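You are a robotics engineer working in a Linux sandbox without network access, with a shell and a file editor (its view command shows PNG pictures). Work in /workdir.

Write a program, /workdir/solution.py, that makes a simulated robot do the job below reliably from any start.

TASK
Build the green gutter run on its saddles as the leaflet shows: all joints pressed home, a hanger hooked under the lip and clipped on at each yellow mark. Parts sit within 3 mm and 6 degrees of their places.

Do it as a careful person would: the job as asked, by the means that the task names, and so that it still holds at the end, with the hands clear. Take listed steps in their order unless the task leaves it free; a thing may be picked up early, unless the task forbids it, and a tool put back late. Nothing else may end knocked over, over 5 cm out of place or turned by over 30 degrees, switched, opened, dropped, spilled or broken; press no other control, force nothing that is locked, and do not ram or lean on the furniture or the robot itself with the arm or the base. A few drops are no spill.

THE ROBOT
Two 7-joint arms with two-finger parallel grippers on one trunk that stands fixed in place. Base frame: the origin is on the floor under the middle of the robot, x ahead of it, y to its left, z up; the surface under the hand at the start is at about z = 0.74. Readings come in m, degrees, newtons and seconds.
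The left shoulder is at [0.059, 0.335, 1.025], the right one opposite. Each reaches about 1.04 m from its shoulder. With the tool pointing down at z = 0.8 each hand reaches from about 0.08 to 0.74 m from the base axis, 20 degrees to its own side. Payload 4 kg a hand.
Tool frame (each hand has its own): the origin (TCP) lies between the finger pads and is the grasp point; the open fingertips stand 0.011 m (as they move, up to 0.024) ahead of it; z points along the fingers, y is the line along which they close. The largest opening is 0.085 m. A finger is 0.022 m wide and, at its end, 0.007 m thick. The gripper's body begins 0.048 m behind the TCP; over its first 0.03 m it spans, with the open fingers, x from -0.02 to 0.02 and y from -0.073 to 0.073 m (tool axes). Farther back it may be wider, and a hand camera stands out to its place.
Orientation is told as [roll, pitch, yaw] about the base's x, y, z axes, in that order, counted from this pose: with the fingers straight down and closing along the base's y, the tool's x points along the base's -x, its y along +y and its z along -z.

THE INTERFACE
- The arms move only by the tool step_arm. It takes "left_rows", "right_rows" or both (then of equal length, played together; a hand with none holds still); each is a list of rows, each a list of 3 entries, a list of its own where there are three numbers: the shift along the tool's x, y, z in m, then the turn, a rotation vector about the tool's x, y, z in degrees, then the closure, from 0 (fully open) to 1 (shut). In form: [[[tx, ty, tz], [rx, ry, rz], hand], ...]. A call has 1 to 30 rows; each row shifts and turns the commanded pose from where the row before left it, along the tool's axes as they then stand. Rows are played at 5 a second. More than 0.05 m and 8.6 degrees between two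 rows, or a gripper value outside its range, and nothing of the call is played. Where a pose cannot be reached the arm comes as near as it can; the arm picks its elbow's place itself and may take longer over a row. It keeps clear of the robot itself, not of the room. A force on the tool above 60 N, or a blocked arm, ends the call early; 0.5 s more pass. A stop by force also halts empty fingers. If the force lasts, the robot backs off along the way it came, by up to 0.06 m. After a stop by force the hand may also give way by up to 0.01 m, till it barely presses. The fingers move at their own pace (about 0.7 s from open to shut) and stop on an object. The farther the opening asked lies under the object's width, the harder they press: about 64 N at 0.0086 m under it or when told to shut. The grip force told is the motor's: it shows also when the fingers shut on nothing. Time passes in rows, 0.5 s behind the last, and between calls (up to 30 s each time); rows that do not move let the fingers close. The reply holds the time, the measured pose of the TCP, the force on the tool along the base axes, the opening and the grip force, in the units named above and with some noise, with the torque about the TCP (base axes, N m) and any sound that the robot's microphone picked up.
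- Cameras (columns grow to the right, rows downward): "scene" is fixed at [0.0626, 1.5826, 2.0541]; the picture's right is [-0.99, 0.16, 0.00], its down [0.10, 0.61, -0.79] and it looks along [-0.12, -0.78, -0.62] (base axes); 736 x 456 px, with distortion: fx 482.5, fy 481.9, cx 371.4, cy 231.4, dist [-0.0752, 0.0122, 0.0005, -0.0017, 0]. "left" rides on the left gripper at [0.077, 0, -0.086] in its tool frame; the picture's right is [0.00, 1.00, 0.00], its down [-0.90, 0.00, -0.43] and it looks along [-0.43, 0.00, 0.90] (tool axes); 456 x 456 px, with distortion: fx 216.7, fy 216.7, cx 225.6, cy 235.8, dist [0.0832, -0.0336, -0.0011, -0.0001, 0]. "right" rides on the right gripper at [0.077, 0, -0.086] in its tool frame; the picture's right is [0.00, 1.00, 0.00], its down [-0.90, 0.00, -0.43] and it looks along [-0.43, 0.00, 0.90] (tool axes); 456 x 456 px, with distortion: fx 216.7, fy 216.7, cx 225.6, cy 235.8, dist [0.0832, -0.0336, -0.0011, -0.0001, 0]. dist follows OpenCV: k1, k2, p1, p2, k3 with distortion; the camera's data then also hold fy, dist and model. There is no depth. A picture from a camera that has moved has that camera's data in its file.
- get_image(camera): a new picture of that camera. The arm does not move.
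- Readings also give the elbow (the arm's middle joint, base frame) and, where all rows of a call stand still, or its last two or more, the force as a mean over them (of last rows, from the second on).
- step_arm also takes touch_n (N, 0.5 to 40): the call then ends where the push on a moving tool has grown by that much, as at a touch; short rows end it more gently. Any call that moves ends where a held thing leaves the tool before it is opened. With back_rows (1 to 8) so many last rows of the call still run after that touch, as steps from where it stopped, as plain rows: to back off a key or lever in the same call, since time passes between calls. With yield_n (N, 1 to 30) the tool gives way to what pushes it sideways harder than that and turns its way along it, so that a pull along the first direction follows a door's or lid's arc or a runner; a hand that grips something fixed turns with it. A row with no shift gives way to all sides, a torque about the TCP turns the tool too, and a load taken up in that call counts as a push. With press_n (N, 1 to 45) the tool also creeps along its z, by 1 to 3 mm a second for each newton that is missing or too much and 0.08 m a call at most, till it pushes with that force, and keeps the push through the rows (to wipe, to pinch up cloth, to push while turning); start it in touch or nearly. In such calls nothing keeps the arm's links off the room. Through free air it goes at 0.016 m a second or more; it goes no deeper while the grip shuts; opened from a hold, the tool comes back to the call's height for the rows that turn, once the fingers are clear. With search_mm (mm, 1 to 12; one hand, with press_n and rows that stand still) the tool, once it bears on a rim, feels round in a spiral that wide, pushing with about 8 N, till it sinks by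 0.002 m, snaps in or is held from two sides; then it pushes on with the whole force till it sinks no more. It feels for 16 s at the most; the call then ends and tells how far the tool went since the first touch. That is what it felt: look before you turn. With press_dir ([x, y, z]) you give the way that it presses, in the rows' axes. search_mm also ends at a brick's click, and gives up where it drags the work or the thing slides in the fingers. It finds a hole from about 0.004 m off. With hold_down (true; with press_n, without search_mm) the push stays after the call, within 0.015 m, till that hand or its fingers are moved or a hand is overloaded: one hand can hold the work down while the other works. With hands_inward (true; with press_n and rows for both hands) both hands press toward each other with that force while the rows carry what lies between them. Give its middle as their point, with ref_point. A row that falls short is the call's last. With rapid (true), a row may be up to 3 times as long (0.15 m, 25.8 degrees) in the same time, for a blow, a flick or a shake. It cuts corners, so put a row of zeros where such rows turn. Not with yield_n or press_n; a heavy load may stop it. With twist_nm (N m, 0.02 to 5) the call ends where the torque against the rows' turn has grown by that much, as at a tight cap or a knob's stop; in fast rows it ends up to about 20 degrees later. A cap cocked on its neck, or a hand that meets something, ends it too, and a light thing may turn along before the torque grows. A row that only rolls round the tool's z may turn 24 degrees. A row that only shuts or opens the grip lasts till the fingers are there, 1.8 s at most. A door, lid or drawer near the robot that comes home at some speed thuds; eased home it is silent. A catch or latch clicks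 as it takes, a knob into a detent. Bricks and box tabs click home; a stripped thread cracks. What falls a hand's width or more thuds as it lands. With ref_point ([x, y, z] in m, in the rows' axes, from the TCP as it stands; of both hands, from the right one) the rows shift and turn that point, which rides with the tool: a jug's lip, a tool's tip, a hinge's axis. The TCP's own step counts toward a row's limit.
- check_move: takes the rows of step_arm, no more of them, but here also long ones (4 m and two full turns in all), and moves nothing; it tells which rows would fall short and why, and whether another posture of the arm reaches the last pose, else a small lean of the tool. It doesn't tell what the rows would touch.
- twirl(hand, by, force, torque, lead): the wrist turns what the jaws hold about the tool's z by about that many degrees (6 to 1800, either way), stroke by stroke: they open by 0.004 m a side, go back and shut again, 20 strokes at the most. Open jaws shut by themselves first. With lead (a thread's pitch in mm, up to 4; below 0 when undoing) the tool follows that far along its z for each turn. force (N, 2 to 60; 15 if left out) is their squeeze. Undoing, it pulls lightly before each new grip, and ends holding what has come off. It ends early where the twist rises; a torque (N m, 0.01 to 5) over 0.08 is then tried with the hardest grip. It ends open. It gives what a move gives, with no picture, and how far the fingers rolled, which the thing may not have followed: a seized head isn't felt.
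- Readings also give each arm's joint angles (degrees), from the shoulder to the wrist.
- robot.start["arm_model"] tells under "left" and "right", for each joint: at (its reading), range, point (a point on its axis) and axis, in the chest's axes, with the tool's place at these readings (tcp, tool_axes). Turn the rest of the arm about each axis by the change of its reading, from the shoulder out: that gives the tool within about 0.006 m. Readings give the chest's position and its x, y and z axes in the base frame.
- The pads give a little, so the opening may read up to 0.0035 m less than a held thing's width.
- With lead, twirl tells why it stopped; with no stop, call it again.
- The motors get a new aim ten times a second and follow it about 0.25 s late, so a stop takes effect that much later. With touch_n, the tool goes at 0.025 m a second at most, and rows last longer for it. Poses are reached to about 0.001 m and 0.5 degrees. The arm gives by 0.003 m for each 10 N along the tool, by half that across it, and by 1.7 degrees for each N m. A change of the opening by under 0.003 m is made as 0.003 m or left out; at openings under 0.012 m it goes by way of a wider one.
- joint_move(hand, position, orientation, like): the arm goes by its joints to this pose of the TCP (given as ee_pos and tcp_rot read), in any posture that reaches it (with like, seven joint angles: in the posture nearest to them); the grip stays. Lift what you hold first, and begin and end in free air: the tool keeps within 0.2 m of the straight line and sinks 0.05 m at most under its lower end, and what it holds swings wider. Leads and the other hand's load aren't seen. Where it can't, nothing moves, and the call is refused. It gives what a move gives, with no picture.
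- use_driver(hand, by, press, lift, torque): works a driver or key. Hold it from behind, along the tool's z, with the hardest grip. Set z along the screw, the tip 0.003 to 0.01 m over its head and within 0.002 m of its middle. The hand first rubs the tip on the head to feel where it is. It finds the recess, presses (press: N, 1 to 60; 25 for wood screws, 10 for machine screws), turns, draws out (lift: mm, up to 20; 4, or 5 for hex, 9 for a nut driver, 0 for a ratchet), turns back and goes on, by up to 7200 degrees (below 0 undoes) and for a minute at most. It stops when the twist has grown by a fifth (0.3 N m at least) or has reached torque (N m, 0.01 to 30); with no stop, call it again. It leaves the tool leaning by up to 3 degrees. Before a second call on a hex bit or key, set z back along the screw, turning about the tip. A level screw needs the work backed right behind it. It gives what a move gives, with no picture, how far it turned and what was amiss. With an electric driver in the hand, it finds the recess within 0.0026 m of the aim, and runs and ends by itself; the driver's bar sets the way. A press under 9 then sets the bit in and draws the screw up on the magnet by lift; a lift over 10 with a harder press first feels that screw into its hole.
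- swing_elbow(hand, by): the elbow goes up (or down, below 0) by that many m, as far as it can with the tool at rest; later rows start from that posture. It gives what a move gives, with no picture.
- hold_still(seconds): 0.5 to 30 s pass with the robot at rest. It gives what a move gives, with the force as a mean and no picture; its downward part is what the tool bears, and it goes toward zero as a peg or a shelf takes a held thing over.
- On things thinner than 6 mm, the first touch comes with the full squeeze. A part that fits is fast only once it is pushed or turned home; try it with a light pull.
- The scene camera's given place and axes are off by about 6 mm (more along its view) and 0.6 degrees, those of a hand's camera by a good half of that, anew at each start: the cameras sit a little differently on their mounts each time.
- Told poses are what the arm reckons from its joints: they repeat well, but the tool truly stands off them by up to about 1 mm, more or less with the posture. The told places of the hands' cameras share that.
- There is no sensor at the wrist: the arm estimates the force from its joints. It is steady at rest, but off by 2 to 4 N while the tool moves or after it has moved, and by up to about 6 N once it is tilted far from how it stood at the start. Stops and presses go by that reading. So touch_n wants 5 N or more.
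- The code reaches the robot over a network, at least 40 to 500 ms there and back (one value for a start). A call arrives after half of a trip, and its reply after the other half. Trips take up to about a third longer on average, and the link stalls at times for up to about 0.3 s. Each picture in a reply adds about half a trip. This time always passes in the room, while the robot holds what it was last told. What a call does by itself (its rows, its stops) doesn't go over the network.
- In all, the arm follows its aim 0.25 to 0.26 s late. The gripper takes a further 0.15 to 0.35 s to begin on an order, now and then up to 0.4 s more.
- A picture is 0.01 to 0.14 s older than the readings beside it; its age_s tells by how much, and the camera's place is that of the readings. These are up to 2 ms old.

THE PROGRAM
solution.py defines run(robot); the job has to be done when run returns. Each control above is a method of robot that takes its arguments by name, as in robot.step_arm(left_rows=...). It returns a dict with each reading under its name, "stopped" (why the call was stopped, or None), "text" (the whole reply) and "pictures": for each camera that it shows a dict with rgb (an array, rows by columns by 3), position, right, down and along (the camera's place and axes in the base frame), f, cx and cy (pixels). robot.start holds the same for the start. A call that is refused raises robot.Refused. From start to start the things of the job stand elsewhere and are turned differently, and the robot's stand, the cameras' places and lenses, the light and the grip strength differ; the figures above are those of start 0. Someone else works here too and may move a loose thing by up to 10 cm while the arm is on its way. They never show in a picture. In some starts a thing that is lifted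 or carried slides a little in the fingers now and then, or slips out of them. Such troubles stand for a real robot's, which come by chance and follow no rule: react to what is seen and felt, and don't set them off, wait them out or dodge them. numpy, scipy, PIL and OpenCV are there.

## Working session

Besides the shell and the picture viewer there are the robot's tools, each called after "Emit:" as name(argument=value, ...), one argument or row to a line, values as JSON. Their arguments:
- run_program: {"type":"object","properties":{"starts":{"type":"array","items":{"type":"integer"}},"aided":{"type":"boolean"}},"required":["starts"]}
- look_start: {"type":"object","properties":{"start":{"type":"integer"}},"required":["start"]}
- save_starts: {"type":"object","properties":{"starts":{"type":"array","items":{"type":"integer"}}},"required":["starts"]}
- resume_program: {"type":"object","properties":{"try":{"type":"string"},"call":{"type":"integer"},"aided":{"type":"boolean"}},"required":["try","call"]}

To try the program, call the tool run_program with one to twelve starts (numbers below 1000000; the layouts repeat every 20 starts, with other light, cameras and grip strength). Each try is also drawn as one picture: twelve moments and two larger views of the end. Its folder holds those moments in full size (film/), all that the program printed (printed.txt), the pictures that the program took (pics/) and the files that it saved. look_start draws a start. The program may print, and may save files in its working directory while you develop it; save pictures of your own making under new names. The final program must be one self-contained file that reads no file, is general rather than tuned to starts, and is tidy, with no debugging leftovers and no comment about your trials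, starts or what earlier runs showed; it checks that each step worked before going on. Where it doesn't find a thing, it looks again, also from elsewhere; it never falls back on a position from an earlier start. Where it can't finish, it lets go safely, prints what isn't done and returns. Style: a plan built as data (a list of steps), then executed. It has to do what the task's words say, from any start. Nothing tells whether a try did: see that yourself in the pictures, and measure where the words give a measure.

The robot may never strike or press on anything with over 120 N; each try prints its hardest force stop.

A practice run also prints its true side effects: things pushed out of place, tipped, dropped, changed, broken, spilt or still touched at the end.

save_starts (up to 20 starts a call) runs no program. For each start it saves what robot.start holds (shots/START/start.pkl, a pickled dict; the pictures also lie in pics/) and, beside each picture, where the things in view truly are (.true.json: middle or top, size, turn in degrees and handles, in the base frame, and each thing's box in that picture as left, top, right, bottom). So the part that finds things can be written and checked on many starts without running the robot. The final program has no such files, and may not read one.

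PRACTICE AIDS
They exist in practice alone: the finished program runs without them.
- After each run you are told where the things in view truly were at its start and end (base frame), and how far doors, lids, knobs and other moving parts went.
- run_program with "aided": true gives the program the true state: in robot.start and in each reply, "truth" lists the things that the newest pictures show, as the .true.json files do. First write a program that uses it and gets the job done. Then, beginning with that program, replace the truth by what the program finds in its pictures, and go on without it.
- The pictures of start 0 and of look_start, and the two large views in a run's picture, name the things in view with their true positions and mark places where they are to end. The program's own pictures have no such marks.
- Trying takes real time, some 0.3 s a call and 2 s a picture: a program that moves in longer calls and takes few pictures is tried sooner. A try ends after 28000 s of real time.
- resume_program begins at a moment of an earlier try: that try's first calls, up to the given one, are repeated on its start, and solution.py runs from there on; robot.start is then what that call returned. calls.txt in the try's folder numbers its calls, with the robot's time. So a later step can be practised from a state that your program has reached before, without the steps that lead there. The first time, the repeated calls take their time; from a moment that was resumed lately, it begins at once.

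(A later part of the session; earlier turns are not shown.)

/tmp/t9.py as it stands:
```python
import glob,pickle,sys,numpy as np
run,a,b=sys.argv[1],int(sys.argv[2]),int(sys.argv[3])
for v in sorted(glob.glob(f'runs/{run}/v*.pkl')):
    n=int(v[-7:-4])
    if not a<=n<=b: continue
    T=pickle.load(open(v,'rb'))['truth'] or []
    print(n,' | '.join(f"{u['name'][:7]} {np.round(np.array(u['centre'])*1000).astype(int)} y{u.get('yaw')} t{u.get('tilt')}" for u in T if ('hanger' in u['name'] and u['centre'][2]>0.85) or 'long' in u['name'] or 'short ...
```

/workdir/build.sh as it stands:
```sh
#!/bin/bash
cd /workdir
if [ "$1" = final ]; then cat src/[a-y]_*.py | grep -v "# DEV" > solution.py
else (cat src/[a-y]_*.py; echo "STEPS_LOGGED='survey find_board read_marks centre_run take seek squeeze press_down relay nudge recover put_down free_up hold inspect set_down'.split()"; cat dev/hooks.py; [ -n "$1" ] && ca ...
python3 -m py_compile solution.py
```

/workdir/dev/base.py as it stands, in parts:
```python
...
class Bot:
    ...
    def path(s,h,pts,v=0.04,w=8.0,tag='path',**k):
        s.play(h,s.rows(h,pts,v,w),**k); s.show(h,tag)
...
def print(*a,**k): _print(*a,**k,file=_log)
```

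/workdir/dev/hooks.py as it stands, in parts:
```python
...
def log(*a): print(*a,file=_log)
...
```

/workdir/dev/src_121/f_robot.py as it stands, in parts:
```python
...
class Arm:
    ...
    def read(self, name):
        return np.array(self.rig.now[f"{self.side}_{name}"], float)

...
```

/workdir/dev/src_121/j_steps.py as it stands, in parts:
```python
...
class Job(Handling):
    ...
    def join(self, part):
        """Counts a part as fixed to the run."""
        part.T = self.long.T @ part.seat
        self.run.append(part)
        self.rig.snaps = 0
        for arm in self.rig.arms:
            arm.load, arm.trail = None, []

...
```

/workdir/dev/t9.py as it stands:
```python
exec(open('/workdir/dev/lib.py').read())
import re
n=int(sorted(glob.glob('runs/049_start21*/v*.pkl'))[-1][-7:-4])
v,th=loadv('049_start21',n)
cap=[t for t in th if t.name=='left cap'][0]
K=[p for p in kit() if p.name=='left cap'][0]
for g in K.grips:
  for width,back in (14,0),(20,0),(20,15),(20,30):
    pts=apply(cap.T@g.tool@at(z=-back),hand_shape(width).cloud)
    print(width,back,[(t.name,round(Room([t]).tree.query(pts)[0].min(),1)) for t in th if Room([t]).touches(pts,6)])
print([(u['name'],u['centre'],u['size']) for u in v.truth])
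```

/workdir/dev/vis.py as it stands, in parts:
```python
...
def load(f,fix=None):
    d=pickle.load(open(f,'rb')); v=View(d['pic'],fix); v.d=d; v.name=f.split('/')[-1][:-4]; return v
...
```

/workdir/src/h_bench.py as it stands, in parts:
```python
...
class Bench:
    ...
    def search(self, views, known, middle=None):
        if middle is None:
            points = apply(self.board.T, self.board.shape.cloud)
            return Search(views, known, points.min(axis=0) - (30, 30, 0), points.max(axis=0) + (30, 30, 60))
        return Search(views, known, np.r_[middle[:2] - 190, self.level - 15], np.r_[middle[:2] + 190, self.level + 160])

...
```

```bash
cd /workdir; R=123_start525; sed -n "150,166p;190,204p" runs/$R/log.txt | grep -v " look " | sed 's/  */ /g;s/\[ /[/g' | cut -c1-150; echo; sed -n "642,712p" runs/$R/log.txt | grep -v " look \|fit 0.[012]" | sed 's/  */ /g;s/\[ /[/g' | cut -c1-150 | tail -42
```

```text
 fit 0.78 n200 hanger [-163.9 -159.3 -16.7] [-0. 0. 0.] moved[-0.8 0.1 0. ] err[-0.9 0.7 -1.7] y-90.0 t1
#107 [217] R[-170. -159.4 36. ][0.1 -15.3 180.3] F[0 -1 -1] w40.3 d0.9 
#108 [218] R[-169.2 -159.1 33.8][-0. -14.9 179.9] F[1 -2 -1] w40.3 d1.4 
#109 [219] R[-170.5 -160.1 33.8][-0. -14.9 179.9] F[1 -1 -1] w40.3 d0.9 
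#110 [221] R[-159.9 -159.7 -7.5][-0. -14.9 179.9] F[0 -1 0] w40.3 d0.5 
#111 [222] R[-159.9 -159.6 -7.3][-0. -14.9 179.9] F[0 -1 0] w22.1 d0.4 
#113 [227] R[13.3 -263.5 160.9][-0.1 -44.9 179.9] F[0 -2 -2] w22.1 d0.9 
 follow 0.76 [-0.8 -0.3 -0.3] hanger [14.2 -263.5 151.5] [-0. -29.7 -0.1] err[-0.8 0.5 -0.5] y-90.0 t31
 fit 0.40 n38 long gutter [2.2 1.1 43.8] [0. 0. 0.1] moved[0.4 0.1 0. ] err[-0.8 0.1 -1.2] y-90.0 t0
#115 [228] R[15.6 -263.3 159.6][0. -44.9 179.9] F[0 -2 -1] w22.1 d0.4 
#116 [230] R[9.5 -262.9 113.1][-0.1 -45.4 180.2] F[1 -1 0] w22.1 d0.8 
 follow 0.81 [0.5 0. 0. ] hanger [10.5 -262.9 103.2] [-0.3 -30.2 0.3] err[-0.5 1.1 -1.8] y-90.0 t31
 fit 0.37 n39 long gutter [2.3 0.7 43.8] [0. 0. 0.1] moved[0.1 -0.4 0. ] err[-0.7 -0.3 -1.2] y-90.0 t0
--- recover [] real 408
#136 [254] R[58.3 -263.1 115.2][0. -15.1 179.8] F[0 0 0] w17.9 d0.2 
#137 [256] R[40.8 -263.1 182.5][0. -15.1 179.8] F[0 0 -2] w17.9 d0.8 
#138 [257] L[9.9 182.5 138.4][-1.2 0.2 89. ] F[0 1 -1] w85.1 d1.0 R[40.9 -263. 182.1][0. -15.1 179.8] F[0 0 -2] w17.9 d0.4 
#139 [258] R[40.9 -263.1 182.1][0. -15.1 179.8] F[0 1 -2] w84.8 d0.1 
--- centre_run [6] real 414
--- inspect [] real 414
#140 [263] L[-115. 150.7 167.3][-0.2 -25.1 180.1] F[0 1 -1] w85.1 d0.5 R[-115.3 -199.1 167.4][0.2 -25.1 180. ] F[0 0 -2] w84.8 d0.6 
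#143 [265] L[-32.4 59.7 199.6][0. 0.3 180. ] F[0 0 -1] w85.1 d1.1 R[-33.4 -340.1 200.7][0.1 0. 180. ] F[0 1 -1] w84.8 d0.8 
 fit 0.85 n925 board [-70. -99.9 -20.4] [0. 0. -0.1] moved[0. -0.3 0. ] 
 fit 0.81 n1115 long gutter [2.4 -0.5 43.8] [0. 0. 0.1] moved[1.7 -1.2 0. ] err[0.4 -0.5 -1.2] y-90.0 t0

--- hold ['left'] real 1051
#455 [737] L[-32.2 60.2 200.8][-0.1 -0.2 180.2] F[-3 2 -1] w17.9 d0.2 
#456 [740] L[64.7 69.4 114.1][0. 0.3 269.5] F[-2 1 -2] w17.9 d0.7 
#457 [742] L[64.4 70. 116.6][-0. -0.2 270. ] F[-3 0 -2] w17.9 d0.7 
#458 [743] L[64.5 70. 117.6][0.1 -0.2 269.5] F[-3 0 -2] w17.9 d0.6 
#459 [745] L[65. 70.1 69.1][0. 0.3 269.5] F[-3 0 0] w17.9 d0.2 
#460 [747] L[65.2 70.2 69.3][0. 0.1 269.7] F[-3 0 0] w2.6 d0.4 
--- hold ['right'] real 1062
#461 [748] R[-32.9 -339.8 200.3][0.1 -0.2 180. ] F[0 0 0] w18.2 d0.3 
#462 [752] R[62.8 -309.9 113.7][-0.2 -0.2 269.7] F[0 1 1] w18.2 d0.5 
#463 [753] R[63.4 -310.1 117.8][-0.2 0.3 269.7] F[0 1 2] w18.2 d0.8 
#464 [754] R[63.5 -310. 117.1][0.3 -0.2 270.2] F[0 0 0] w18.2 d0.4 
#465 [757] R[62.9 -309.2 68.6][0.3 -0.2 270.2] F[0 0 1] w18.2 d0.9 
#466 [758] R[63.2 -309.2 68.8][0.3 -0.1 270. ] F[2 0 1] w2.6 d0.8 heard: pop
!!! hold Trouble a joint has come apart
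!!! centre_run Trouble a joint has come apart
--- recover [] real 1085
#467 [759] L[65.1 70.1 69.2][0. 0.1 269.6] F[0 0 0] w18.9 d0.1 
#468 [761] L[64.8 70.5 139.3][0. 0.1 269.6] F[1 0 -1] w18.9 d0.6 
#469 [762] R[63.1 -309.1 68.6][0.3 -0.1 270. ] F[0 0 1] w18.9 d0.2 
#470 [764] R[63.1 -309.3 139.1][0.3 -0.1 270. ] F[2 0 1] w18.9 d0.5 
#471 [765] L[64.8 70.3 139.1][0. 0.1 269.6] F[1 0 -1] w18.9 d0.3 R[63.1 -309.4 139. ][0.3 -0.1 270. ] F[2 0 1] w18.9 d0.1 
#472 [766] L[64.8 70.4 139.1][0. 0.1 269.6] F[1 0 -1] w84.8 d0.1 
#473 [768] R[63.1 -309.3 139. ][0.3 -0.2 270. ] F[1 0 1] w85.1 d0.1 
--- inspect [] real 1095
#474 [772] L[-114.6 149.7 167.4][0.1 -25.1 179.7] F[2 -1 -2] w84.8 d0.4 R[-115.3 -200.4 167.1][-0.1 -24.9 179.9] F[-1 -2 0] w85.1 d0.5 
#477 [775] L[-31.3 60.6 200.9][-0.4 0. 179.9] F[-2 1 -1] w84.8 d1.8 R[-33.1 -340.9 200.2][-0.1 -0.1 180.3] F[0 0 1] w85.1 d0.4 
 fit 0.93 n898 board [-69.8 -100.5 -20.4] [0. 0. -0.1] moved[-0.1 0.1 0. ] 
 fit 0.41 n1059 long gutter [1.6 -3.1 43.8] [0. 0. -0.2] moved[0.7 -3.5 0. ] err[0.6 -2.1 -1.2] y-90.0 t0
 fit 0.39 n1124 long gutter [1.5 -3.2 43.8] [0. 0. -0.2] moved[0.7 11.5 0. ] err[0.5 -2.2 -1.2] y-90.0 t0
 fit 0.44 n1053 long gutter [1.6 -3. 44.6] [0.4 -0. -0.3] moved[-0.6 -3.4 -2.1] err[0.6 -2. -0.4] y-90.0 t0
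 fit 0.44 n1081 long gutter [0.9 -2.8 43.5] [0.3 1. -0.3] moved[1.4 -3.2 -3. ] err[-0.1 -1.8 -1.5] y-90.0 t0
 fit 0.42 n87 left cap [1.5 151.9 41.8] [0.1 -0.2 -0. ] moved[-0. -0.1 -0.2] err[-0.5 -3.1 -1.2] y180.0 t90
--- centre_run [6] real 1106
--- inspect [] real 1106
#480 [783] L[-115.6 149.7 167.3][0.2 -24.7 180.1] F[1 -1 -2] w84.8 d1.2 R[-113.8 -199.8 167.1][0.1 -25.1 179.6] F[0 -1 0] w85.1 d1.2 
#483 [786] L[-32.3 58.5 200.1][0.1 -0.4 180.1] F[1 0 -1] w84.8 d1.2 R[-32.5 -340.5 200. ][-0.1 0.2 180.2] F[0 0 1] w85.1 d0.7 
 fit 0.95 n915 board [-69.8 -100.4 -20.4] [0. 0. -0.1] moved[0. 0.1 0. ] 
 fit 0.55 n994 long gutter [1.5 -2.4 43.8] [0. 0. -0.2] moved[0.6 0.7 0. ] err[0.5 -1.4 -1.2] y-90.0 t0
=== press on the right cap (state 485)
--- put_cap ['right cap'] real 1115
--- take [] real 1115
```

```bash
cd /workdir; python3 - <<'E'
import glob,re,os,collections
C=collections.defaultdict(list);n=0
for d in sorted(glob.glob('runs/*_start*')):
    if int(d[5:8])<95 or not os.path.exists(d+'/printed.txt'): continue
    if os.path.exists(d+'/log.txt') and not open(d+'/log.txt').readline().startswith('=== find the board'): continue
    n+=1
    for l in open(d+'/printed.txt').read().split('\n'):
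        if ': ' in l and 'slipped' not in l: C[re.sub(r'hanger \d','hanger',l)[:100]].append(d[5:8]+'/'+d.split('start')[1])
print(n)
for k,v in sorted(C.items(),key=lambda e:-len(e[1])): print(len(v),k,' '.join(v[:9]))
E
R=123_start529; n=$(grep -n -m1 "heard: pop" runs/$R/log.txt | cut -d: -f1); sed -n "$((n-16)),$((n+1))p" runs/$R/log.txt | grep -v " look " | sed 's/  */ /g;s/\[ /[/g' | cut -c1-190;  n=$(grep -n "heard: pop" runs/$R/log.txt | tail -1| cut -d: -f1); echo; sed -n "$((n-6)),$((n+1))p" runs/$R/log.txt | grep -v " look " | sed 's/  */ /g;s/\[ /[/g' | cut -c1-190
```

```text
75
10 set the run in its place on the saddles: the run does not come to lie in its place 121/529 121/529 121/529 121/529 121/529 122/529 122/529 122/529 122/529
8 press the joiner onto the long gutter: a joint has come apart 098/410 100/433 101/510 104/617 120/522 121/527 123/529 123/529
6 set the strainer into the outlet: the strainer is not in sight 096/400 096/400 098/415 101/510 101/510 101/510
4 set the strainer into the outlet: the fingers missed the strainer 096/400 104/612 113/674 121/525
4 set the strainer into the outlet: the strainer is not seen in the outlet 096/400 097/400 101/510 104/612
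4 not done: set the strainer into the outlet; press on the left cap; press on the right cap; set the r 096/400 098/415 101/510 104/612
2 set the strainer into the outlet: the right hand does not reach its place 098/415 098/415
2 right_gripper_width: 0.0 099/415 102/510
2 set the strainer into the outlet: there is no way to take the strainer 104/612 104/612
2 not done: set the run in its place on the saddles 121/529 122/529
2 set the run in its place on the saddles: a joint has come apart 123/525 123/525
1 solution.py:781: UserWarning: Gimbal lock detected. Setting third angle to zero since it is not poss 098/415
1 set the strainer into the outlet: a move was stopped: stopped in row 10 (right hand): the arm was bl 098/415
1 clock: 477.3 099/415
1 left_ee_pos: [0.3469, 0.3797, 0.8079] 099/415
1 left_tcp_rot: [0.1, 9.3, 134.3] 099/415
1 left_wrist_force: [-0.9, 0.1, 2.6] 099/415
1 left_torque: [0.04, -0.08, 0.01] 099/415
1 left_gripper_width: 0.0557 099/415
1 left_grasp_force: 1.7 099/415
1 left_joint angles: [-18.6, 23.3, 0.6, 138.2, -31.3, 16.9, 94.7] 099/415
1 left_elbow: [0.216, 0.3881, 1.4112] 099/415
1 right_ee_pos: [0.5362, -0.1388, 0.989] 099/415
1 right_tcp_rot: [0.1, 0.1, -179.7] 099/415
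1 right_wrist_force: [-1.8, 0.1, 0.9] 099/415
1 right_torque: [0.0, -0.19, 0.03] 099/415
1 right_grasp_force: 47.1 099/415
1 right_joint angles: [1.8, 34.8, -35.8, 75.5, 20.3, 76.0, -37.2] 099/415
1 right_elbow: [0.2972, -0.329, 1.3721] 099/415
1 left joints allow a turn about the tool's z of: [190.0, -320.0] 099/415
1 chest position: [0.0001, 0.0001, 1.0248] 099/415
1 chest axes: [[1.0, 0.0002, 0.0], [-0.0002, 1.0, 0.0], [0.0, 0.0, 1.0]] 099/415
1 stopped in row 4 (left hand): the held thing left the tool; the commanded pose is now the measured o 099/415
1 clock: 572.9 102/510
1 left_ee_pos: [0.4171, 0.4217, 0.8713] 102/510
1 left_tcp_rot: [-0.2, 9.7, 121.0] 102/510
1 left_wrist_force: [1.3, 1.6, 0.9] 102/510
1 left_torque: [0.09, 0.24, -0.13] 102/510
1 left_gripper_width: 0.0527 102/510
1 left_grasp_force: 0.0 102/510
1 left_joint angles: [-62.2, 33.4, -56.0, 117.2, 27.4, 42.3, 50.4] 102/510
1 left_elbow: [0.159, 0.5351, 1.379] 102/510
1 right_ee_pos: [0.4878, -0.2399, 0.9873] 102/510
1 right_tcp_rot: [0.0, -0.1, -179.9] 102/510
1 right_wrist_force: [0.0, -0.3, -1.0] 102/510
1 right_torque: [-0.03, -0.19, 0.05] 102/510
1 right_grasp_force: 40.0 102/510
1 right_joint angles: [-17.8, 26.9, -44.4, 91.1, 19.7, 70.2, -30.1] 102/510
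1 right_elbow: [0.2358, -0.3939, 1.402] 102/510
1 left joints allow a turn about the tool's z of: [170.0, -320.0] 102/510
1 chest position: [0.0001, -0.0003, 1.0248] 102/510
1 chest axes: [[1.0, -0.0002, 0.0001], [0.0002, 1.0, 0.0001], [-0.0001, -0.0001, 1.0]] 102/510
1 stopped in row 8 (left hand): the held thing left the tool; the commanded pose is now the measured o 102/510
1 set the strainer into the outlet: the left hand does not reach its place 104/612
1 hook and clip on hanger: the hanger is not seen in the hand as it was gripped 107/649
1 hook and clip on hanger: a move was stopped: stopped in row 6 (right hand): the force on the tool pa 123/525
#49 [124] R[-63.5 -175.4 92.2][-0.2 -0. 270. ] F[-1 -1 -1] w2.0 d0.8 
#50 [127] L[10.6 131.7 -5.5][0.2 0. 90.2] F[1 0 0] w85.1 d0.6 R[-63.4 -218.4 93.4][-0.1 -0.2 270. ] F[2 1 -1] w2.0 d1.0 
#51 [128] R[-63.2 -218.6 96.4][-0.2 -0. 270. ] F[1 0 -3] w2.0 d1.0 
--- squeeze ['joiner'] real 224
#52 [130] L[9.9 130.8 -5.2][0. -0. 90.] F[2 4 0] w85.1 d2.4 R[-62.8 -218. 96.6][-0.5 0.1 269.9] F[1 -3 -2] w2.0 d2.2 
#53 [131] L[9.9 130.6 -5.3][0. -0. 89.9] F[1 7 0] w85.1 d5.5 R[-62.1 -218.2 96.6][-0.5 0.1 269.9] F[1 -5 -2] w2.0 d3.7 
#54 [133] L[10.1 130.3 -5.4][-0.1 -0.1 89.9] F[1 12 0] w85.1 d9.1 R[-62.1 -218.4 96.7][-0.5 0.1 269.9] F[1 -7 -1] w2.0 d5.4 
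#55 [134] L[10.4 129.9 -5.6][-0.1 -0.2 89.9] F[1 16 0] w85.1 d12.2 R[-62. -218.4 96.8][-0.5 0.1 269.9] F[1 -9 -1] w2.0 d6.4 
#56 [135] L[10.3 129.8 -5.8][-0.2 -0.3 89.9] F[2 20 0] w85.1 d15.9 R[-62. -218.3 96.7][-0.6 0.1 269.9] F[0 -11 0] w2.0 d7.6 
#57 [137] L[10.3 129.7 -5.7][-0.3 -0.2 89.9] F[2 24 0] w85.1 d19.1 R[-61.8 -218.3 96.9][-0.6 0.2 269.8] F[-1 -14 0] w2.0 d9.1 
#58 [138] L[10.2 129.6 -5.7][-0.4 -0.2 89.9] F[1 28 0] w85.1 d22.5 R[-61.7 -218.4 96.8][-0.6 0.2 269.8] F[-1 -14 0] w2.0 d10.1 
#59 [140] L[11.1 129. -5.9][-0.5 -0.2 89.9] F[2 31 -1] w85.1 d25.1 R[-61.4 -218.3 96.3][-0.8 0.2 269.8] F[-3 -19 2] w2.0 d12.3 heard: snap
#60 [141] L[11.3 129. -5.6][-0.2 -0.2 89.8] F[2 2 0] w85.1 d0.4 R[-61.5 -218.6 95.9][-0.6 0.2 269.9] F[2 1 -2] w2.0 d0.5 
#61 [143] L[11.6 128.9 -5.4][-0.3 -0.2 89.7] F[2 9 -1] w85.1 d6.9 
#62 [144] R[-61.5 -218.5 96.3][-0.6 0.2 269.4] F[1 0 0] w18.2 d0.2 
#63 [146] R[-60.9 -218.2 166.7][-0.6 0.2 269.4] F[1 -1 -1] w18.2 d0.7 
#64 [147] L[11.5 139.5 -5.4][-0.1 -0.2 89.9] F[2 1 -1] w85.1 d0.8 heard: pop
!!! put_joiner Trouble a joint has come apart

#141 [287] L[9.9 129.3 -5.6][-0.9 -0.4 89.8] F[0 36 -2] w84.8 d27.9 R[-61.1 -218.4 96.7][-0.7 0.1 269.8] F[-2 -18 1] w2.0 d12.3 
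#142 [288] L[10.4 128.2 -5.6][-0.9 -0.4 89.6] F[1 39 -2] w84.8 d30.2 R[-61.4 -218.7 96.7][-0.8 0.2 269.8] F[-4 -23 2] w2.0 d14.7 heard: snap
#143 [290] L[11. 128.1 -5.4][-1.1 -0.5 89.4] F[1 3 -1] w84.8 d0.6 R[-61.6 -218.8 96.9][-0.6 0.3 269.9] F[1 -2 -1] w2.0 d0.3 
#144 [292] L[10.6 127.9 -5.4][-1.3 -0.5 89.5] F[0 11 -1] w84.8 d6.7 
#145 [293] R[-61.4 -218.1 97.3][-0.6 0.3 269.4] F[1 -1 1] w18.2 d0.8 
#146 [294] R[-61.2 -217.9 167.4][-0.6 0.3 269.4] F[2 0 -1] w18.2 d0.6 
#147 [296] L[11.4 137.5 -5.1][-1. -0.5 89.5] F[2 0 -1] w84.8 d1.3 heard: pop
!!! put_joiner Trouble a joint has come apart
```

```bash
cd /workdir; R=123_start529; grep -n "^===\|^---\|!!!" runs/$R/log.txt | sed -n 5,52p | sed 's/  */ /g' | cut -c1-70 | tr '\n' ';'; echo; python3 - <<'E'
import glob,pickle,re
for run in ('123_start529','104_start617','100_start433','101_start510','098_start410'):
    L=open(f'/workdir/runs/{run}/log.txt').read().split('\n')
    for i,l in enumerate(L):
        if 'heard: pop' in l and i<260:
            n=int(l.split()[0][1:]); 
            k=max(j for j in range(i) if 'heard: snap' in L[j]); ns=int(L[k].split()[0][1:])
            out={}
            for f in sorted(glob.glob(f'/workdir/runs/{run}/v*.pkl')):
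                m=int(f[-7:-4])
                if n<m<n+14:
                    for t in pickle.load(open(f,'rb'))['truth'] or []:
                        if 'joiner' in t['name'] or 'long' in t['name']: out.setdefault(t['name'][:5],(t['centre'],t.get('yaw'),t.get('tilt')))
            print(run,'snap',ns,'pop',n,out); print('    ',re.sub(r' +',' ',L[k])[:170])
E
```

```text
50:=== press the joiner onto the long gutter (state 29);51:--- put_joiner ['joiner'] real 172;52:--- take [] real 172;81:--- squeeze ['joiner'] real 224;95:!!! put_joiner Trouble a joint has come apart;96:--- recover [] real 258;100:--- inspect [] real 260;109:--- centre_run [6] real 268;110:--- inspect [] real 268;119:--- hold ['left'] real 275;125:--- hold ['right'] real 283;140:--- inspect [] real 327;149:=== press the joiner onto the long gutter (state 104);150:--- put_joiner ['joiner'] real 336;151:--- take [] real 336;152:--- seek ['joiner'] real 336;187:--- squeeze ['joiner'] real 408;203:!!! put_joiner Trouble a joint has come apart;204:--- recover [] real 452;210:--- inspect [] real 457;219:--- centre_run [6] real 465;220:--- inspect [] real 465;229:--- hold ['left'] real 471;235:--- hold ['right'] real 480;253:--- inspect [] real 534;262:=== press the joiner onto the long gutter (state 192);263:--- put_joiner ['joiner'] real 543;264:--- take [] real 543;265:--- seek ['joiner'] real 543;301:--- squeeze ['joiner'] real 615;317:=== press the short gutter into the joiner (state 236);318:--- put_short ['short gutter'] real 657;319:--- take [] real 657;355:--- squeeze ['short gutter'] real 719;365:=== find the yellow marks (state 275);366:--- read_marks [] real 743;371:=== hook and clip on hanger 1 (state 277);372:--- put_hanger [0] real 747;373:--- take [] real 747;413:--- press_down ['right',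 <function Job.press_clip.<locals>.<lambda;429:=== hook and clip on hanger 2 (state 317);430:--- put_hanger [1] real 820;431:--- take [] real 820;478:--- press_down ['left', <function Job.press_clip.<locals>.<lambda>;497:=== hook and clip on hanger 3 (state 365);498:--- put_hanger [2] real 908;499:--- take [] real 908;540:--- press_down ['left', <function Job.press_clip.<locals>.<lambda>;
123_start529 snap 59 pop 64 {'long ': ([0.622, 0.156, 0.833], -90.0, 0), 'green': ([0.622, -0.005, 0.799], 0.0, 90)}
     #59 [140] L[ 11.1 129. -5.9][-0.5 -0.2 89.9] F[ 2 31 -1] w85.1 d25.1 R[ -61.4 -218.3 96.3][ -0.8 0.2 269.8] F[ -3 -19 2] w2.0 d12.3 heard: snap
123_start529 snap 142 pop 147 {'long ': ([0.621, 0.157, 0.833], -91.0, 0), 'green': ([0.622, -0.004, 0.799], -1.0, 90)}
     #142 [288] L[ 10.4 128.2 -5.6][-0.9 -0.4 89.6] F[ 1 39 -2] w84.8 d30.2 R[ -61.4 -218.7 96.7][ -0.8 0.2 269.8] F[ -4 -23 2] w2.0 d14.7 heard: snap
104_start617 snap 60 pop 65 {'long ': ([0.571, 0.056, 0.833], -91.0, 0), 'green': ([0.572, -0.105, 0.799], 0.0, 90)}
     #60 [148] L[ 12.3 129.2 -4.3][-1.3 0. 89.3] F[ 0 0 -2] w85.2 d44.6 R[ -63.8 -216.5 97.1][ -1.7 0.3 269.7] F[1 1 2] w2.1 d21.2 stopped in row 3 (left hand): the arm was bl
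100_start433 snap 54 pop 59 {'long ': ([0.522, 0.057, 0.833], -90.0, 0), 'green': ([0.52, -0.104, 0.799], 0.0, 90)}
     #54 [147] L[ 9.5 130.4 -5.6][-0.5 0. 89.6] F[-2 20 0] w85.3 d13.9 R[ -64.5 -217.5 97. ][ -0.1 0.4 269.8] F[ 0 -13 -2] w2.0 d8.1 heard: snapTraceback (most recent call last):
  File "<stdin>", line 3, in <module>
FileNotFoundError: [Errno 2] No such file or directory: '/workdir/runs/101_start510/log.txt'
```

```bash
cd /workdir; python3 - <<'E'
import glob,re,os,numpy as np
np.set_printoptions(suppress=True,precision=1,linewidth=170)
rows=[]
def P(l):
    a=re.findall(r'\[([^\]]*)\]',l); return np.r_[np.array(a[1].split(),float)[[0,2]],float(a[2].split()[1]),np.array(a[3].split(),float)[[0,2]]]
for d in sorted(glob.glob('runs/*_start*')):
    if int(d[5:8])<104 or not os.path.exists(d+'/log.txt'): continue
    L=open(d+'/log.txt').read().split('\n')
    for i,l in enumerate(L):
        if l.startswith('--- press_down') and 'press_clip' in l or 'passed its limit' in l and l[0]=='#':
            M=[x for x in L[i-16:i+1] if x.startswith('#') and ' look ' not in x]
            k=max((j for j,x in enumerate(M) if re.search(r'w2[12]\.',x)),default=None)
            if k is None: continue
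            rows.append([int(d[5:8]),int(d.split('start')[1]),*P(M[k-1]),*P(M[-1])])
R=np.array(rows); print(len(R)); print(np.percentile(R[:,2:],[0,5,50,95,100],axis=0)); print(R[(R[:,0]==123)&(R[:,1]==525)])
E
R=123_start525; python3 /tmp/t9.py $R 120 150 2>&1 | cut -c1-200 | tail -8
```

```text
93
[[ -0.2  89.1 -27.5 -10.    5.   54.9 114.  -15.6  -4.    0. ]
 [  6.9  89.7 -16.5  -7.4   8.   56.1 114.3 -15.5  -3.4   4. ]
 [  9.   91.3 -15.2  -4.   12.   58.1 114.9 -15.3  -1.    6. ]
 [ 11.2  96.2 -14.1   0.   17.   60.2 115.6 -15.    1.    9. ]
 [ 12.  100.1  -9.3   1.   19.   61.8 116.1 -14.8   3.   14. ]]
[[123.  525.    8.4  95.3 -16.3 -10.   17.   58.3 115.  -15.1   0.    0. ]
 [123.  525.   11.6  90.5 -15.1  -5.   12.   60.4 115.  -15.6  -2.    8. ]
 [123.  525.    9.5  89.7 -15.2  -5.   12.   59.3 115.4 -15.3   0.    7. ]
 [123.  525.    9.7  90.2 -14.7  -4.   11.   59.3 115.6 -15.3  -2.    8. ]]
121 long gr [622 151 833] y-90.0 t1 | hidden  [ 615 -114  895] y-90.0 t31 | short g [ 621 -107  833] y0.0 t90
123 long gr [622 151 833] y-90.0 t1 | hidden  [ 618 -114  884] y-90.0 t16 | short g [ 620 -107  833] y0.0 t90
141 long gr [622 150 833] y-90.0 t0 | hidden  [ 625 -114  870] y-90.0 t0 | short g [ 623 -107  833] y0.0 t90
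142 long gr [622 150 833] y-90.0 t0 | hidden  [ 625 -114  870] y-90.0 t0 | short g [ 623 -107  833] y0.0 t90
144 long gr [622 150 833] y-90.0 t0 | hidden  [ 625 -114  870] y-90.0 t0 | short g [ 623 -107  833] y0.0 t90
145 long gr [622 150 833] y-90.0 t0 | hidden  [ 625 -114  870] y-90.0 t0 | short g [ 623 -107  833] y0.0 t90
147 long gr [622 150 833] y-90.0 t0 | hidden  [ 625 -114  870] y-90.0 t0 | short g [ 623 -107  833] y0.0 t90
```

```bash
cd /workdir; ./build.sh final; diff solution.py dev/final_121.py; awk 'length>120' solution.py | wc -l; cp solution.py dev/final_124.py; rm -rf dev/src_124; cp -r src dev/src_124
```

```text
1119c1119
<                     [Grip(at(z=z) @ leaning(lean), 72, 48, 54) for z in (48, 60) for lean in (10, 0, 20)],
---
>                     [Grip(at(z=z) @ leaning(lean), 72, 53, 55) for z in (48, 60) for lean in (10, 0, 20)],
1280,1284c1280
<         self.note_home()
< 
<     def note_home(self):
<         """The run belongs where the long gutter lies at first, and square in the saddles."""
<         self.home = at(*(inv(self.board.T) @ self.long.T)[:3, 3])
---
>         self.home = inv(self.board.T) @ self.long.T
1300c1296
<         self.note_home()
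---
>         self.home = inv(self.board.T) @ self.long.T
1634,1636c1630
<         """Takes the hands that hold the run to these poses, making up for how far the arms give.
< 
<         It stops short where the run bears on a saddle's cheek, since more of a pull would drag the board."""
---
>         """Takes the hands that hold the run to these poses, making up for how far the arms give."""
1641,1642c1635
<             across = abs(sum(arm.force for arm in goals) @ self.long.T[:3, 0])
<             if across > 8 or max(apart(arm.T, T)[0] for arm, T in goals.items()) < within:
---
>             if max(apart(arm.T, T)[0] for arm, T in goals.items()) < within:
0
```

Emit:
run_program(
  starts=[530,531,532,533,534,535],
)

```text
start 530: the program ran to its end; ended at 1549 s after 650 calls; force stops 0; side effects: none; picture: runs/124_start530/film.png
truly, at the start (base frame, m): long green gutter middle [0.521, 0.1, 0.833], turned -90.0 degrees; hidden hanger middle [0.357, 0.09, 0.773], turned -90.0 degrees; hidden hanger middle [0.357, 0.015, 0.773], turned -90.0 degrees; hidden hanger middle [0.337, -0.061, 0.773], turned -113.0 degrees; wire leaf strainer middle [0.502, 0.423, 0.789], turned -177.0 degrees; green slip joiner middle [0.357, -0.156, 0.799], turned 0.0 degrees; short green gutter middle [0.357, -0.33, 0.797], turned 0.0 degrees; green left-hand end cap middle [0.522, 0.367, 0.8], turned -180.0 degrees; green right-hand end cap middle [0.522, -0.365, 0.8], turned 0.0 degrees; drop outlet middle [0.34, 0.226, 0.768], turned 133.0 degrees; clip middle [0.42, 0.09, 0.774], turned to -6.0 degrees (shut -6.0, open 25.0); clip middle [0.396, -0.085, 0.774], turned to -6.0 degrees (shut -6.0, open 25.0); gutter kit board middle [0.45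, 0.0, 0.768], turned -90.0 degrees; gutter leaflet middle [0.858, 0.217, 0.873], turned -109.0 degrees
truly, at the end (base frame, m): long green gutter middle [0.521, 0.099, 0.833], turned -90.0 degrees; hidden hanger middle [0.523, 0.024, 0.871], turned -90.0 degrees; hidden hanger middle [0.524, 0.214, 0.871], turned -90.0 degrees; hidden hanger middle [0.523, -0.166, 0.87], turned -90.0 degrees; wire leaf strainer middle [0.543, 0.12, 0.81], turned -98.0 degrees; green slip joiner middle [0.52, -0.062, 0.831], turned 0.0 degrees; short green gutter middle [0.52, -0.158, 0.833], turned 0.0 degrees; green left-hand end cap middle [0.54, 0.366, 0.776], turned 115.0 degrees; green right-hand end cap middle [0.522, -0.366, 0.8], turned 0.0 degrees; drop outlet middle [0.542, 0.119, 0.777], turned 119.0 degrees; orange crew t-shirt middle [0.783, -0.303, 0.784], its own corners (two of the hem, then the upper outer ends) [[0.877, -0.295, 0.743], [0.773, -0.322, 0.742], [0.864, -0.174, 0.752], [0.852, -0.362, 0.741]], the middle of its top edge [0.673, -0.271, 0.744], 12% lying open; gutter kit board middle [0.45, 0.0, 0.768], turned -90.0 degrees; folded crew t-shirt middle [0.649, -0.614, 0.769], turned -89.0 degrees; folded crew t-shirt middle [0.666, -0.609, 0.749], turned -91.0 degrees
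truly, parts that move: clip turns from -6 (shut) to 25 (open) degrees: -6 at the start, -6 to -6 on the way, -6 at the end; clip turns from -6 (shut) to 25 (open) degrees: -6 at the start, -6 to -6 on the way, -6 at the end; clip turns from -6 (shut) to 25 (open) degrees: -6 at the start, -6 to -1.4 on the way, -1.5 at the end; clip turns from -6 (shut) to 25 (open) degrees: -6 at the start, -6 to -6 on the way, -6 at the end; clip turns from -6 (shut) to 25 (open) degrees: -6 at the start, -6 to -6 on the way, -6 at the end; clip turns from -6 (shut) to 25 (open) degrees: -6 at the start, -6 to -6 on the way, -6 at the end; clip turns from -6 (shut) to 25 (open) degrees: -6 at the start, -6 to -6 on the way, -6 at the end; clip turns from -6 (shut) to 25 (open) degrees: -6 at the start, -6 to -6 on the way, -6 at the end
press the joiner onto the long gutter: the joiner is not in sight
press on the left cap: the left cap catches on the way in
press on the left cap: the left cap has slipped out of the hand
press on the left cap: the fingers missed the left cap
press on the left cap: the left cap is not in sight
press on the left cap: the left cap is not in sight
not done: press on the left cap; press on the right cap; see that each hanger sits at its mark; set the run in its place on the saddles

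start 531: the program ran to its end; ended at 720 s after 419 calls; force stops 0; side effects: none; picture: runs/124_start531/film.png
truly, at the start (base frame, m): long green gutter middle [0.52, 0.1, 0.833], turned -90.0 degrees; hidden hanger middle [0.357, 0.09, 0.773], turned -90.0 degrees; hidden hanger middle [0.333, 0.013, 0.773], turned -62.0 degrees; hidden hanger middle [0.357, -0.06, 0.773], turned -90.0 degrees; wire leaf strainer middle [0.284, 0.31, 0.789], turned 24.0 degrees; green slip joiner middle [0.357, -0.156, 0.799], turned 0.0 degrees; short green gutter middle [0.357, -0.33, 0.797], turned 0.0 degrees; green left-hand end cap middle [0.522, 0.368, 0.8], turned -180.0 degrees; green right-hand end cap middle [0.522, -0.365, 0.8], turned 0.0 degrees; drop outlet middle [0.322, 0.199, 0.768], turned 122.0 degrees; gutter kit board middle [0.45, 0.0, 0.768], turned -90.0 degrees
truly, at the end (base frame, m): long green gutter middle [0.52, 0.1, 0.833], turned -90.0 degrees; hidden hanger middle [0.523, 0.025, 0.871], turned -90.0 degrees; hidden hanger middle [0.523, 0.215, 0.871], turned -90.0 degrees; hidden hanger middle [0.523, -0.165, 0.87], turned -90.0 degrees; wire leaf strainer middle [0.543, 0.121, 0.81], turned -65.0 degrees; green slip joiner middle [0.52, -0.061, 0.831], turned 0.0 degrees; short green gutter middle [0.52, -0.157, 0.833], turned 0.0 degrees; green left-hand end cap middle [0.52, 0.255, 0.831], turned -180.0 degrees; green right-hand end cap middle [0.52, -0.248, 0.831], turned 0.0 degrees; drop outlet middle [0.542, 0.12, 0.777], turned 109.0 degrees; clip middle [0.586, 0.215, 0.872], turned to -3.9 degrees (shut -6.0, open 25.0); clip middle [0.587, -0.165, 0.871], turned to -1.5 degrees (shut -6.0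, open 25.0); clip middle [0.587, 0.025, 0.872], turned to -3.9 degrees (shut -6.0, open 25.0); gutter kit board middle [0.45, 0.0, 0.768], turned -90.0 degrees; gutter leaflet middle [0.806, 0.102, 0.873], turned -85.0 degrees; orange crew t-shirt middle [0.783, -0.302, 0.784], its own corners (two of the hem, then the upper outer ends) [[0.877, -0.294, 0.743], [0.773, -0.321, 0.742], [0.864, -0.173, 0.752], [0.852, -0.362, 0.741]], the middle of its top edge [0.673, -0.27, 0.744], 12% lying open
truly, parts that move: clip turns from -6 (shut) to 25 (open) degrees: -6 at the start, -6 to -6 on the way, -6 at the end; clip turns from -6 (shut) to 25 (open) degrees: -6 at the start, -6 to -6 on the way, -6 at the end; clip turns from -6 (shut) to 25 (open) degrees: -6 at the start, -6 to 2.6 on the way, -1.5 at the end; clip turns from -6 (shut) to 25 (open) degrees: -6 at the start, -6 to -6 on the way, -6 at the end; clip turns from -6 (shut) to 25 (open) degrees: -6 at the start, -6 to -6 on the way, -6 at the end; clip turns from -6 (shut) to 25 (open) degrees: -6 at the start, -6 to -6 on the way, -6 at the end; clip turns from -6 (shut) to 25 (open) degrees: -6 at the start, -6 to -6 on the way, -6 at the end; clip turns from -6 (shut) to 25 (open) degrees: -6 at the start, -6 to -6 on the way, -6 at the end
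the gutter run is built

start 532: the program ran to its end; ended at 765 s after 444 calls; force stops 0; side effects: none; picture: runs/124_start532/film.png
truly, at the start (base frame, m): long green gutter middle [0.67, 0.05, 0.833], turned -90.0 degrees; hidden hanger middle [0.507, 0.04, 0.773], turned -90.0 degrees; hidden hanger middle [0.507, -0.035, 0.773], turned -90.0 degrees; hidden hanger middle [0.507, -0.11, 0.773], turned -90.0 degrees; wire leaf strainer middle [0.711, 0.392, 0.789], turned -5.0 degrees; green slip joiner middle [0.507, -0.206, 0.799], turned 0.0 degrees; short green gutter middle [0.507, -0.38, 0.797], turned 0.0 degrees; green left-hand end cap middle [0.672, 0.318, 0.8], turned -180.0 degrees; green right-hand end cap middle [0.672, -0.415, 0.8], turned 0.0 degrees; drop outlet middle [0.497, 0.11, 0.768], turned 126.0 degrees; gutter kit board middle [0.6, -0.05, 0.768], turned -90.0 degrees
truly, at the end (base frame, m): long green gutter middle [0.67, 0.05, 0.833], turned -90.0 degrees; hidden hanger middle [0.673, 0.164, 0.871], turned -90.0 degrees; hidden hanger middle [0.673, -0.025, 0.871], turned -90.0 degrees; hidden hanger middle [0.673, -0.215, 0.87], turned -90.0 degrees; wire leaf strainer middle [0.692, 0.069, 0.81], turned 48.0 degrees; green slip joiner middle [0.67, -0.112, 0.831], turned 0.0 degrees; short green gutter middle [0.67, -0.208, 0.833], turned 0.0 degrees; green left-hand end cap middle [0.67, 0.205, 0.831], turned 180.0 degrees; green right-hand end cap middle [0.67, -0.298, 0.831], turned 0.0 degrees; drop outlet middle [0.692, 0.07, 0.777], turned 135.0 degrees; clip middle [0.737, 0.164, 0.872], turned to -3.9 degrees (shut -6.0, open 25.0); clip middle [0.737, -0.215, 0.871], turned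 to -1.5 degrees (shut -6.0, open 25.0); clip middle [0.737, -0.025, 0.872], turned to -3.9 degrees (shut -6.0, open 25.0); gutter kit board middle [0.6, -0.05, 0.768], turned -90.0 degrees; gutter leaflet middle [0.939, 0.117, 0.873], turned -95.0 degrees; orange crew t-shirt middle [0.933, -0.352, 0.784], its own corners (two of the hem, then the upper outer ends) [[1.027, -0.344, 0.743], [0.923, -0.371, 0.742], [1.014, -0.223, 0.752], [1.002, -0.412, 0.741]], the middle of its top edge [0.823, -0.32, 0.744], 12% lying open
truly, parts that move: clip turns from -6 (shut) to 25 (open) degrees: -6 at the start, -6 to -6 on the way, -6 at the end; clip turns from -6 (shut) to 25 (open) degrees: -6 at the start, -6 to -6 on the way, -6 at the end; clip turns from -6 (shut) to 25 (open) degrees: -6 at the start, -6 to -6 on the way, -6 at the end; clip turns from -6 (shut) to 25 (open) degrees: -6 at the start, -6 to 0 on the way, -1.5 at the end; clip turns from -6 (shut) to 25 (open) degrees: -6 at the start, -6 to -6 on the way, -6 at the end; clip turns from -6 (shut) to 25 (open) degrees: -6 at the start, -6 to -6 on the way, -6 at the end; clip turns from -6 (shut) to 25 (open) degrees: -6 at the start, -6 to -6 on the way, -6 at the end; clip turns from -6 (shut) to 25 (open) degrees: -3.1 at the start, -3.2 to -3.1 on the way, -3.2 at the end
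the gutter run is built

start 533: the program ran to its end; ended at 755 s after 434 calls; force stops 0; side effects: none; picture: runs/124_start533/film.png
truly, at the start (base frame, m): long green gutter middle [0.52, 0.1, 0.833], turned -90.0 degrees; hidden hanger middle [0.357, 0.09, 0.773], turned -90.0 degrees; hidden hanger middle [0.365, 0.031, 0.773], turned -104.0 degrees; hidden hanger middle [0.357, -0.06, 0.773], turned -90.0 degrees; wire leaf strainer middle [0.52, 0.439, 0.789], turned 147.0 degrees; green slip joiner middle [0.357, -0.156, 0.799], turned 0.0 degrees; short green gutter middle [0.357, -0.33, 0.797], turned 0.0 degrees; green left-hand end cap middle [0.522, 0.368, 0.8], turned -180.0 degrees; green right-hand end cap middle [0.522, -0.365, 0.8], turned 0.0 degrees; drop outlet middle [0.393, 0.153, 0.768], turned -84.0 degrees; gutter kit board middle [0.45, 0.0, 0.768], turned -90.0 degrees
truly, at the end (base frame, m): long green gutter middle [0.52, 0.1, 0.833], turned -90.0 degrees; hidden hanger middle [0.523, 0.215, 0.871], turned -90.0 degrees; hidden hanger middle [0.523, 0.027, 0.871], turned -90.0 degrees; hidden hanger middle [0.523, -0.165, 0.87], turned -90.0 degrees; wire leaf strainer middle [0.541, 0.121, 0.81], turned -151.0 degrees; green slip joiner middle [0.52, -0.061, 0.831], turned 0.0 degrees; short green gutter middle [0.52, -0.157, 0.833], turned 0.0 degrees; green left-hand end cap middle [0.52, 0.255, 0.831], turned -180.0 degrees; green right-hand end cap middle [0.52, -0.248, 0.831], turned 0.0 degrees; drop outlet middle [0.542, 0.12, 0.777], turned -79.0 degrees; clip middle [0.587, -0.165, 0.87], turned to -1.5 degrees (shut -6.0, open 25.0); clip middle [0.587, 0.027, 0.872], turned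 to -3.9 degrees (shut -6.0, open 25.0); gutter kit board middle [0.45, 0.0, 0.768], turned -90.0 degrees; orange crew t-shirt middle [0.783, -0.302, 0.784], its own corners (two of the hem, then the upper outer ends) [[0.877, -0.294, 0.743], [0.773, -0.321, 0.742], [0.864, -0.173, 0.752], [0.852, -0.362, 0.741]], the middle of its top edge [0.673, -0.27, 0.744], 12% lying open; gutter leaflet middle [0.849, 0.138, 0.873], turned -105.0 degrees
truly, parts that move: clip turns from -6 (shut) to 25 (open) degrees: -6 at the start, -6 to -6 on the way, -6 at the end; clip turns from -6 (shut) to 25 (open) degrees: -6 at the start, -6 to -6 on the way, -6 at the end; clip turns from -6 (shut) to 25 (open) degrees: -6 at the start, -6 to 1.4 on the way, -3.9 at the end; clip turns from -6 (shut) to 25 (open) degrees: -6 at the start, -6 to -6 on the way, -6 at the end; clip turns from -6 (shut) to 25 (open) degrees: -6 at the start, -6 to -6 on the way, -6 at the end; clip turns from -6 (shut) to 25 (open) degrees: -6 at the start, -6 to -6 on the way, -6 at the end; clip turns from -6 (shut) to 25 (open) degrees: -6 at the start, -6 to -6 on the way, -6 at the end; clip turns from -6 (shut) to 25 (open) degrees: -6 at the start, -6 to -6 on the way, -6 at the end
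hook and clip on hanger 3: the hanger has slipped out of the hand
the gutter run is built

start 534: the program ran to its end; ended at 764 s after 422 calls; force stops 0; side effects: none; picture: runs/124_start534/film.png
truly, at the start (base frame, m): long green gutter middle [0.57, 0.1, 0.833], turned -90.0 degrees; hidden hanger middle [0.407, 0.09, 0.773], turned -90.0 degrees; hidden hanger middle [0.407, 0.015, 0.773], turned -90.0 degrees; hidden hanger middle [0.407, -0.06, 0.773], turned -90.0 degrees; wire leaf strainer middle [0.336, 0.33, 0.789], turned 131.0 degrees; green slip joiner middle [0.407, -0.156, 0.799], turned 0.0 degrees; short green gutter middle [0.407, -0.33, 0.797], turned 0.0 degrees; green left-hand end cap middle [0.572, 0.368, 0.8], turned -180.0 degrees; green right-hand end cap middle [0.572, -0.365, 0.8], turned 0.0 degrees; drop outlet middle [0.45, 0.236, 0.768], turned -51.0 degrees; gutter kit board middle [0.5, 0.0, 0.768], turned -90.0 degrees
truly, at the end (base frame, m): long green gutter middle [0.571, 0.1, 0.833], turned -90.0 degrees; hidden hanger middle [0.574, 0.215, 0.871], turned -90.0 degrees; hidden hanger middle [0.574, 0.026, 0.871], turned -90.0 degrees; hidden hanger middle [0.573, -0.166, 0.87], turned -90.0 degrees; wire leaf strainer middle [0.594, 0.12, 0.81], turned 67.0 degrees; green slip joiner middle [0.571, -0.061, 0.831], turned 0.0 degrees; short green gutter middle [0.571, -0.157, 0.833], turned 0.0 degrees; green left-hand end cap middle [0.571, 0.256, 0.831], turned 180.0 degrees; green right-hand end cap middle [0.57, -0.247, 0.831], turned 0.0 degrees; drop outlet middle [0.592, 0.12, 0.777], turned -57.0 degrees; clip middle [0.637, 0.215, 0.872], turned to -3.9 degrees (shut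 -6.0, open 25.0); clip middle [0.637, -0.166, 0.871], turned to -1.5 degrees (shut -6.0, open 25.0); clip middle [0.637, 0.026, 0.872], turned to -3.9 degrees (shut -6.0, open 25.0); gutter kit board middle [0.5, 0.0, 0.768], turned -90.0 degrees; orange crew t-shirt middle [0.833, -0.302, 0.784], its own corners (two of the hem, then the upper outer ends) [[0.927, -0.294, 0.743], [0.823, -0.321, 0.742], [0.914, -0.173, 0.752], [0.902, -0.362, 0.741]], the middle of its top edge [0.723, -0.27, 0.744], 12% lying open; gutter leaflet middle [0.924, 0.112, 0.873], turned -74.0 degrees
truly, parts that move: clip turns from -6 (shut) to 25 (open) degrees: -6 at the start, -6 to 1.9 on the way, -1.5 at the end; clip turns from -6 (shut) to 25 (open) degrees: -6 at the start, -6 to -6 on the way, -6 at the end; clip turns from -6 (shut) to 25 (open) degrees: -6 at the start, -6 to -6 on the way, -6 at the end; clip turns from -6 (shut) to 25 (open) degrees: -6 at the start, -6 to -6 on the way, -6 at the end; clip turns from -6 (shut) to 25 (open) degrees: -6 at the start, -6 to -6 on the way, -6 at the end; clip turns from -6 (shut) to 25 (open) degrees: -6 at the start, -6 to -6 on the way, -6 at the end; clip turns from -6 (shut) to 25 (open) degrees: -6 at the start, -6 to -6 on the way, -6 at the end; clip turns from -6 (shut) to 25 (open) degrees: -6 at the start, -6 to -6 on the way, -6 at the end
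the gutter run is built

start 535: the program ran to its end; ended at 766 s after 430 calls; force stops 0; side effects: none; picture: runs/124_start535/film.png
truly, at the start (base frame, m): long green gutter middle [0.57, 0.2, 0.833], turned -90.0 degrees; hidden hanger middle [0.407, 0.19, 0.773], turned -90.0 degrees; hidden hanger middle [0.407, 0.115, 0.773], turned -90.0 degrees; hidden hanger middle [0.385, 0.043, 0.773], turned -57.0 degrees; wire leaf strainer middle [0.324, 0.411, 0.789], turned -16.0 degrees; green slip joiner middle [0.407, -0.056, 0.799], turned 0.0 degrees; short green gutter middle [0.407, -0.23, 0.797], turned 0.0 degrees; green left-hand end cap middle [0.572, 0.468, 0.8], turned -180.0 degrees; green right-hand end cap middle [0.572, -0.265, 0.8], turned 0.0 degrees; drop outlet middle [0.37, 0.303, 0.768], turned 36.0 degrees; clip middle [0.438, 0.077, 0.774], turned to -6.0 degrees (shut -6.0, open 25.0); gutter kit board middle [0.5, 0.1, 0.768], turned -90.0 degrees
truly, at the end (base frame, m): long green gutter middle [0.57, 0.201, 0.833], turned -90.0 degrees; hidden hanger middle [0.573, 0.124, 0.871], turned -90.0 degrees; hidden hanger middle [0.573, -0.064, 0.87], turned -90.0 degrees; hidden hanger middle [0.573, 0.316, 0.871], turned -90.0 degrees; wire leaf strainer middle [0.592, 0.222, 0.81], turned 36.0 degrees; green slip joiner middle [0.57, 0.04, 0.831], turned 0.0 degrees; short green gutter middle [0.57, -0.056, 0.833], turned 0.0 degrees; green left-hand end cap middle [0.57, 0.357, 0.831], turned -180.0 degrees; green right-hand end cap middle [0.57, -0.147, 0.831], turned 0.0 degrees; drop outlet middle [0.592, 0.221, 0.777], turned 39.0 degrees; clip middle [0.637, 0.316, 0.872], turned to -3.9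 degrees (shut -6.0, open 25.0); clip middle [0.637, -0.064, 0.87], turned to -1.5 degrees (shut -6.0, open 25.0); clip middle [0.637, 0.124, 0.872], turned to -3.9 degrees (shut -6.0, open 25.0); gutter kit board middle [0.5, 0.1, 0.768], turned -90.0 degrees; orange crew t-shirt middle [0.833, -0.202, 0.784], its own corners (two of the hem, then the upper outer ends) [[0.927, -0.194, 0.743], [0.823, -0.221, 0.742], [0.914, -0.073, 0.752], [0.902, -0.262, 0.741]], the middle of its top edge [0.723, -0.17, 0.744], 12% lying open; gutter leaflet middle [0.902, 0.267, 0.873], turned -70.0 degrees
truly, parts that move: clip turns from -6 (shut) to 25 (open) degrees: -6 at the start, -6 to 2 on the way, -1.5 at the end; clip turns from -6 (shut) to 25 (open) degrees: -6 at the start, -6 to -6 on the way, -6 at the end; clip turns from -6 (shut) to 25 (open) degrees: -6 at the start, -6 to -6 on the way, -6 at the end; clip turns from -6 (shut) to 25 (open) degrees: -6 at the start, -6 to -6 on the way, -6 at the end; clip turns from -6 (shut) to 25 (open) degrees: -6 at the start, -6 to -6 on the way, -6 at the end; clip turns from -6 (shut) to 25 (open) degrees: -6 at the start, -6 to -6 on the way, -6 at the end; clip turns from -6 (shut) to 25 (open) degrees: -6 at the start, -6 to -6 on the way, -6 at the end; clip turns from -6 (shut) to 25 (open) degrees: -6 at the start, -6 to -6 on the way, -6 at the end
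the gutter run is built
```

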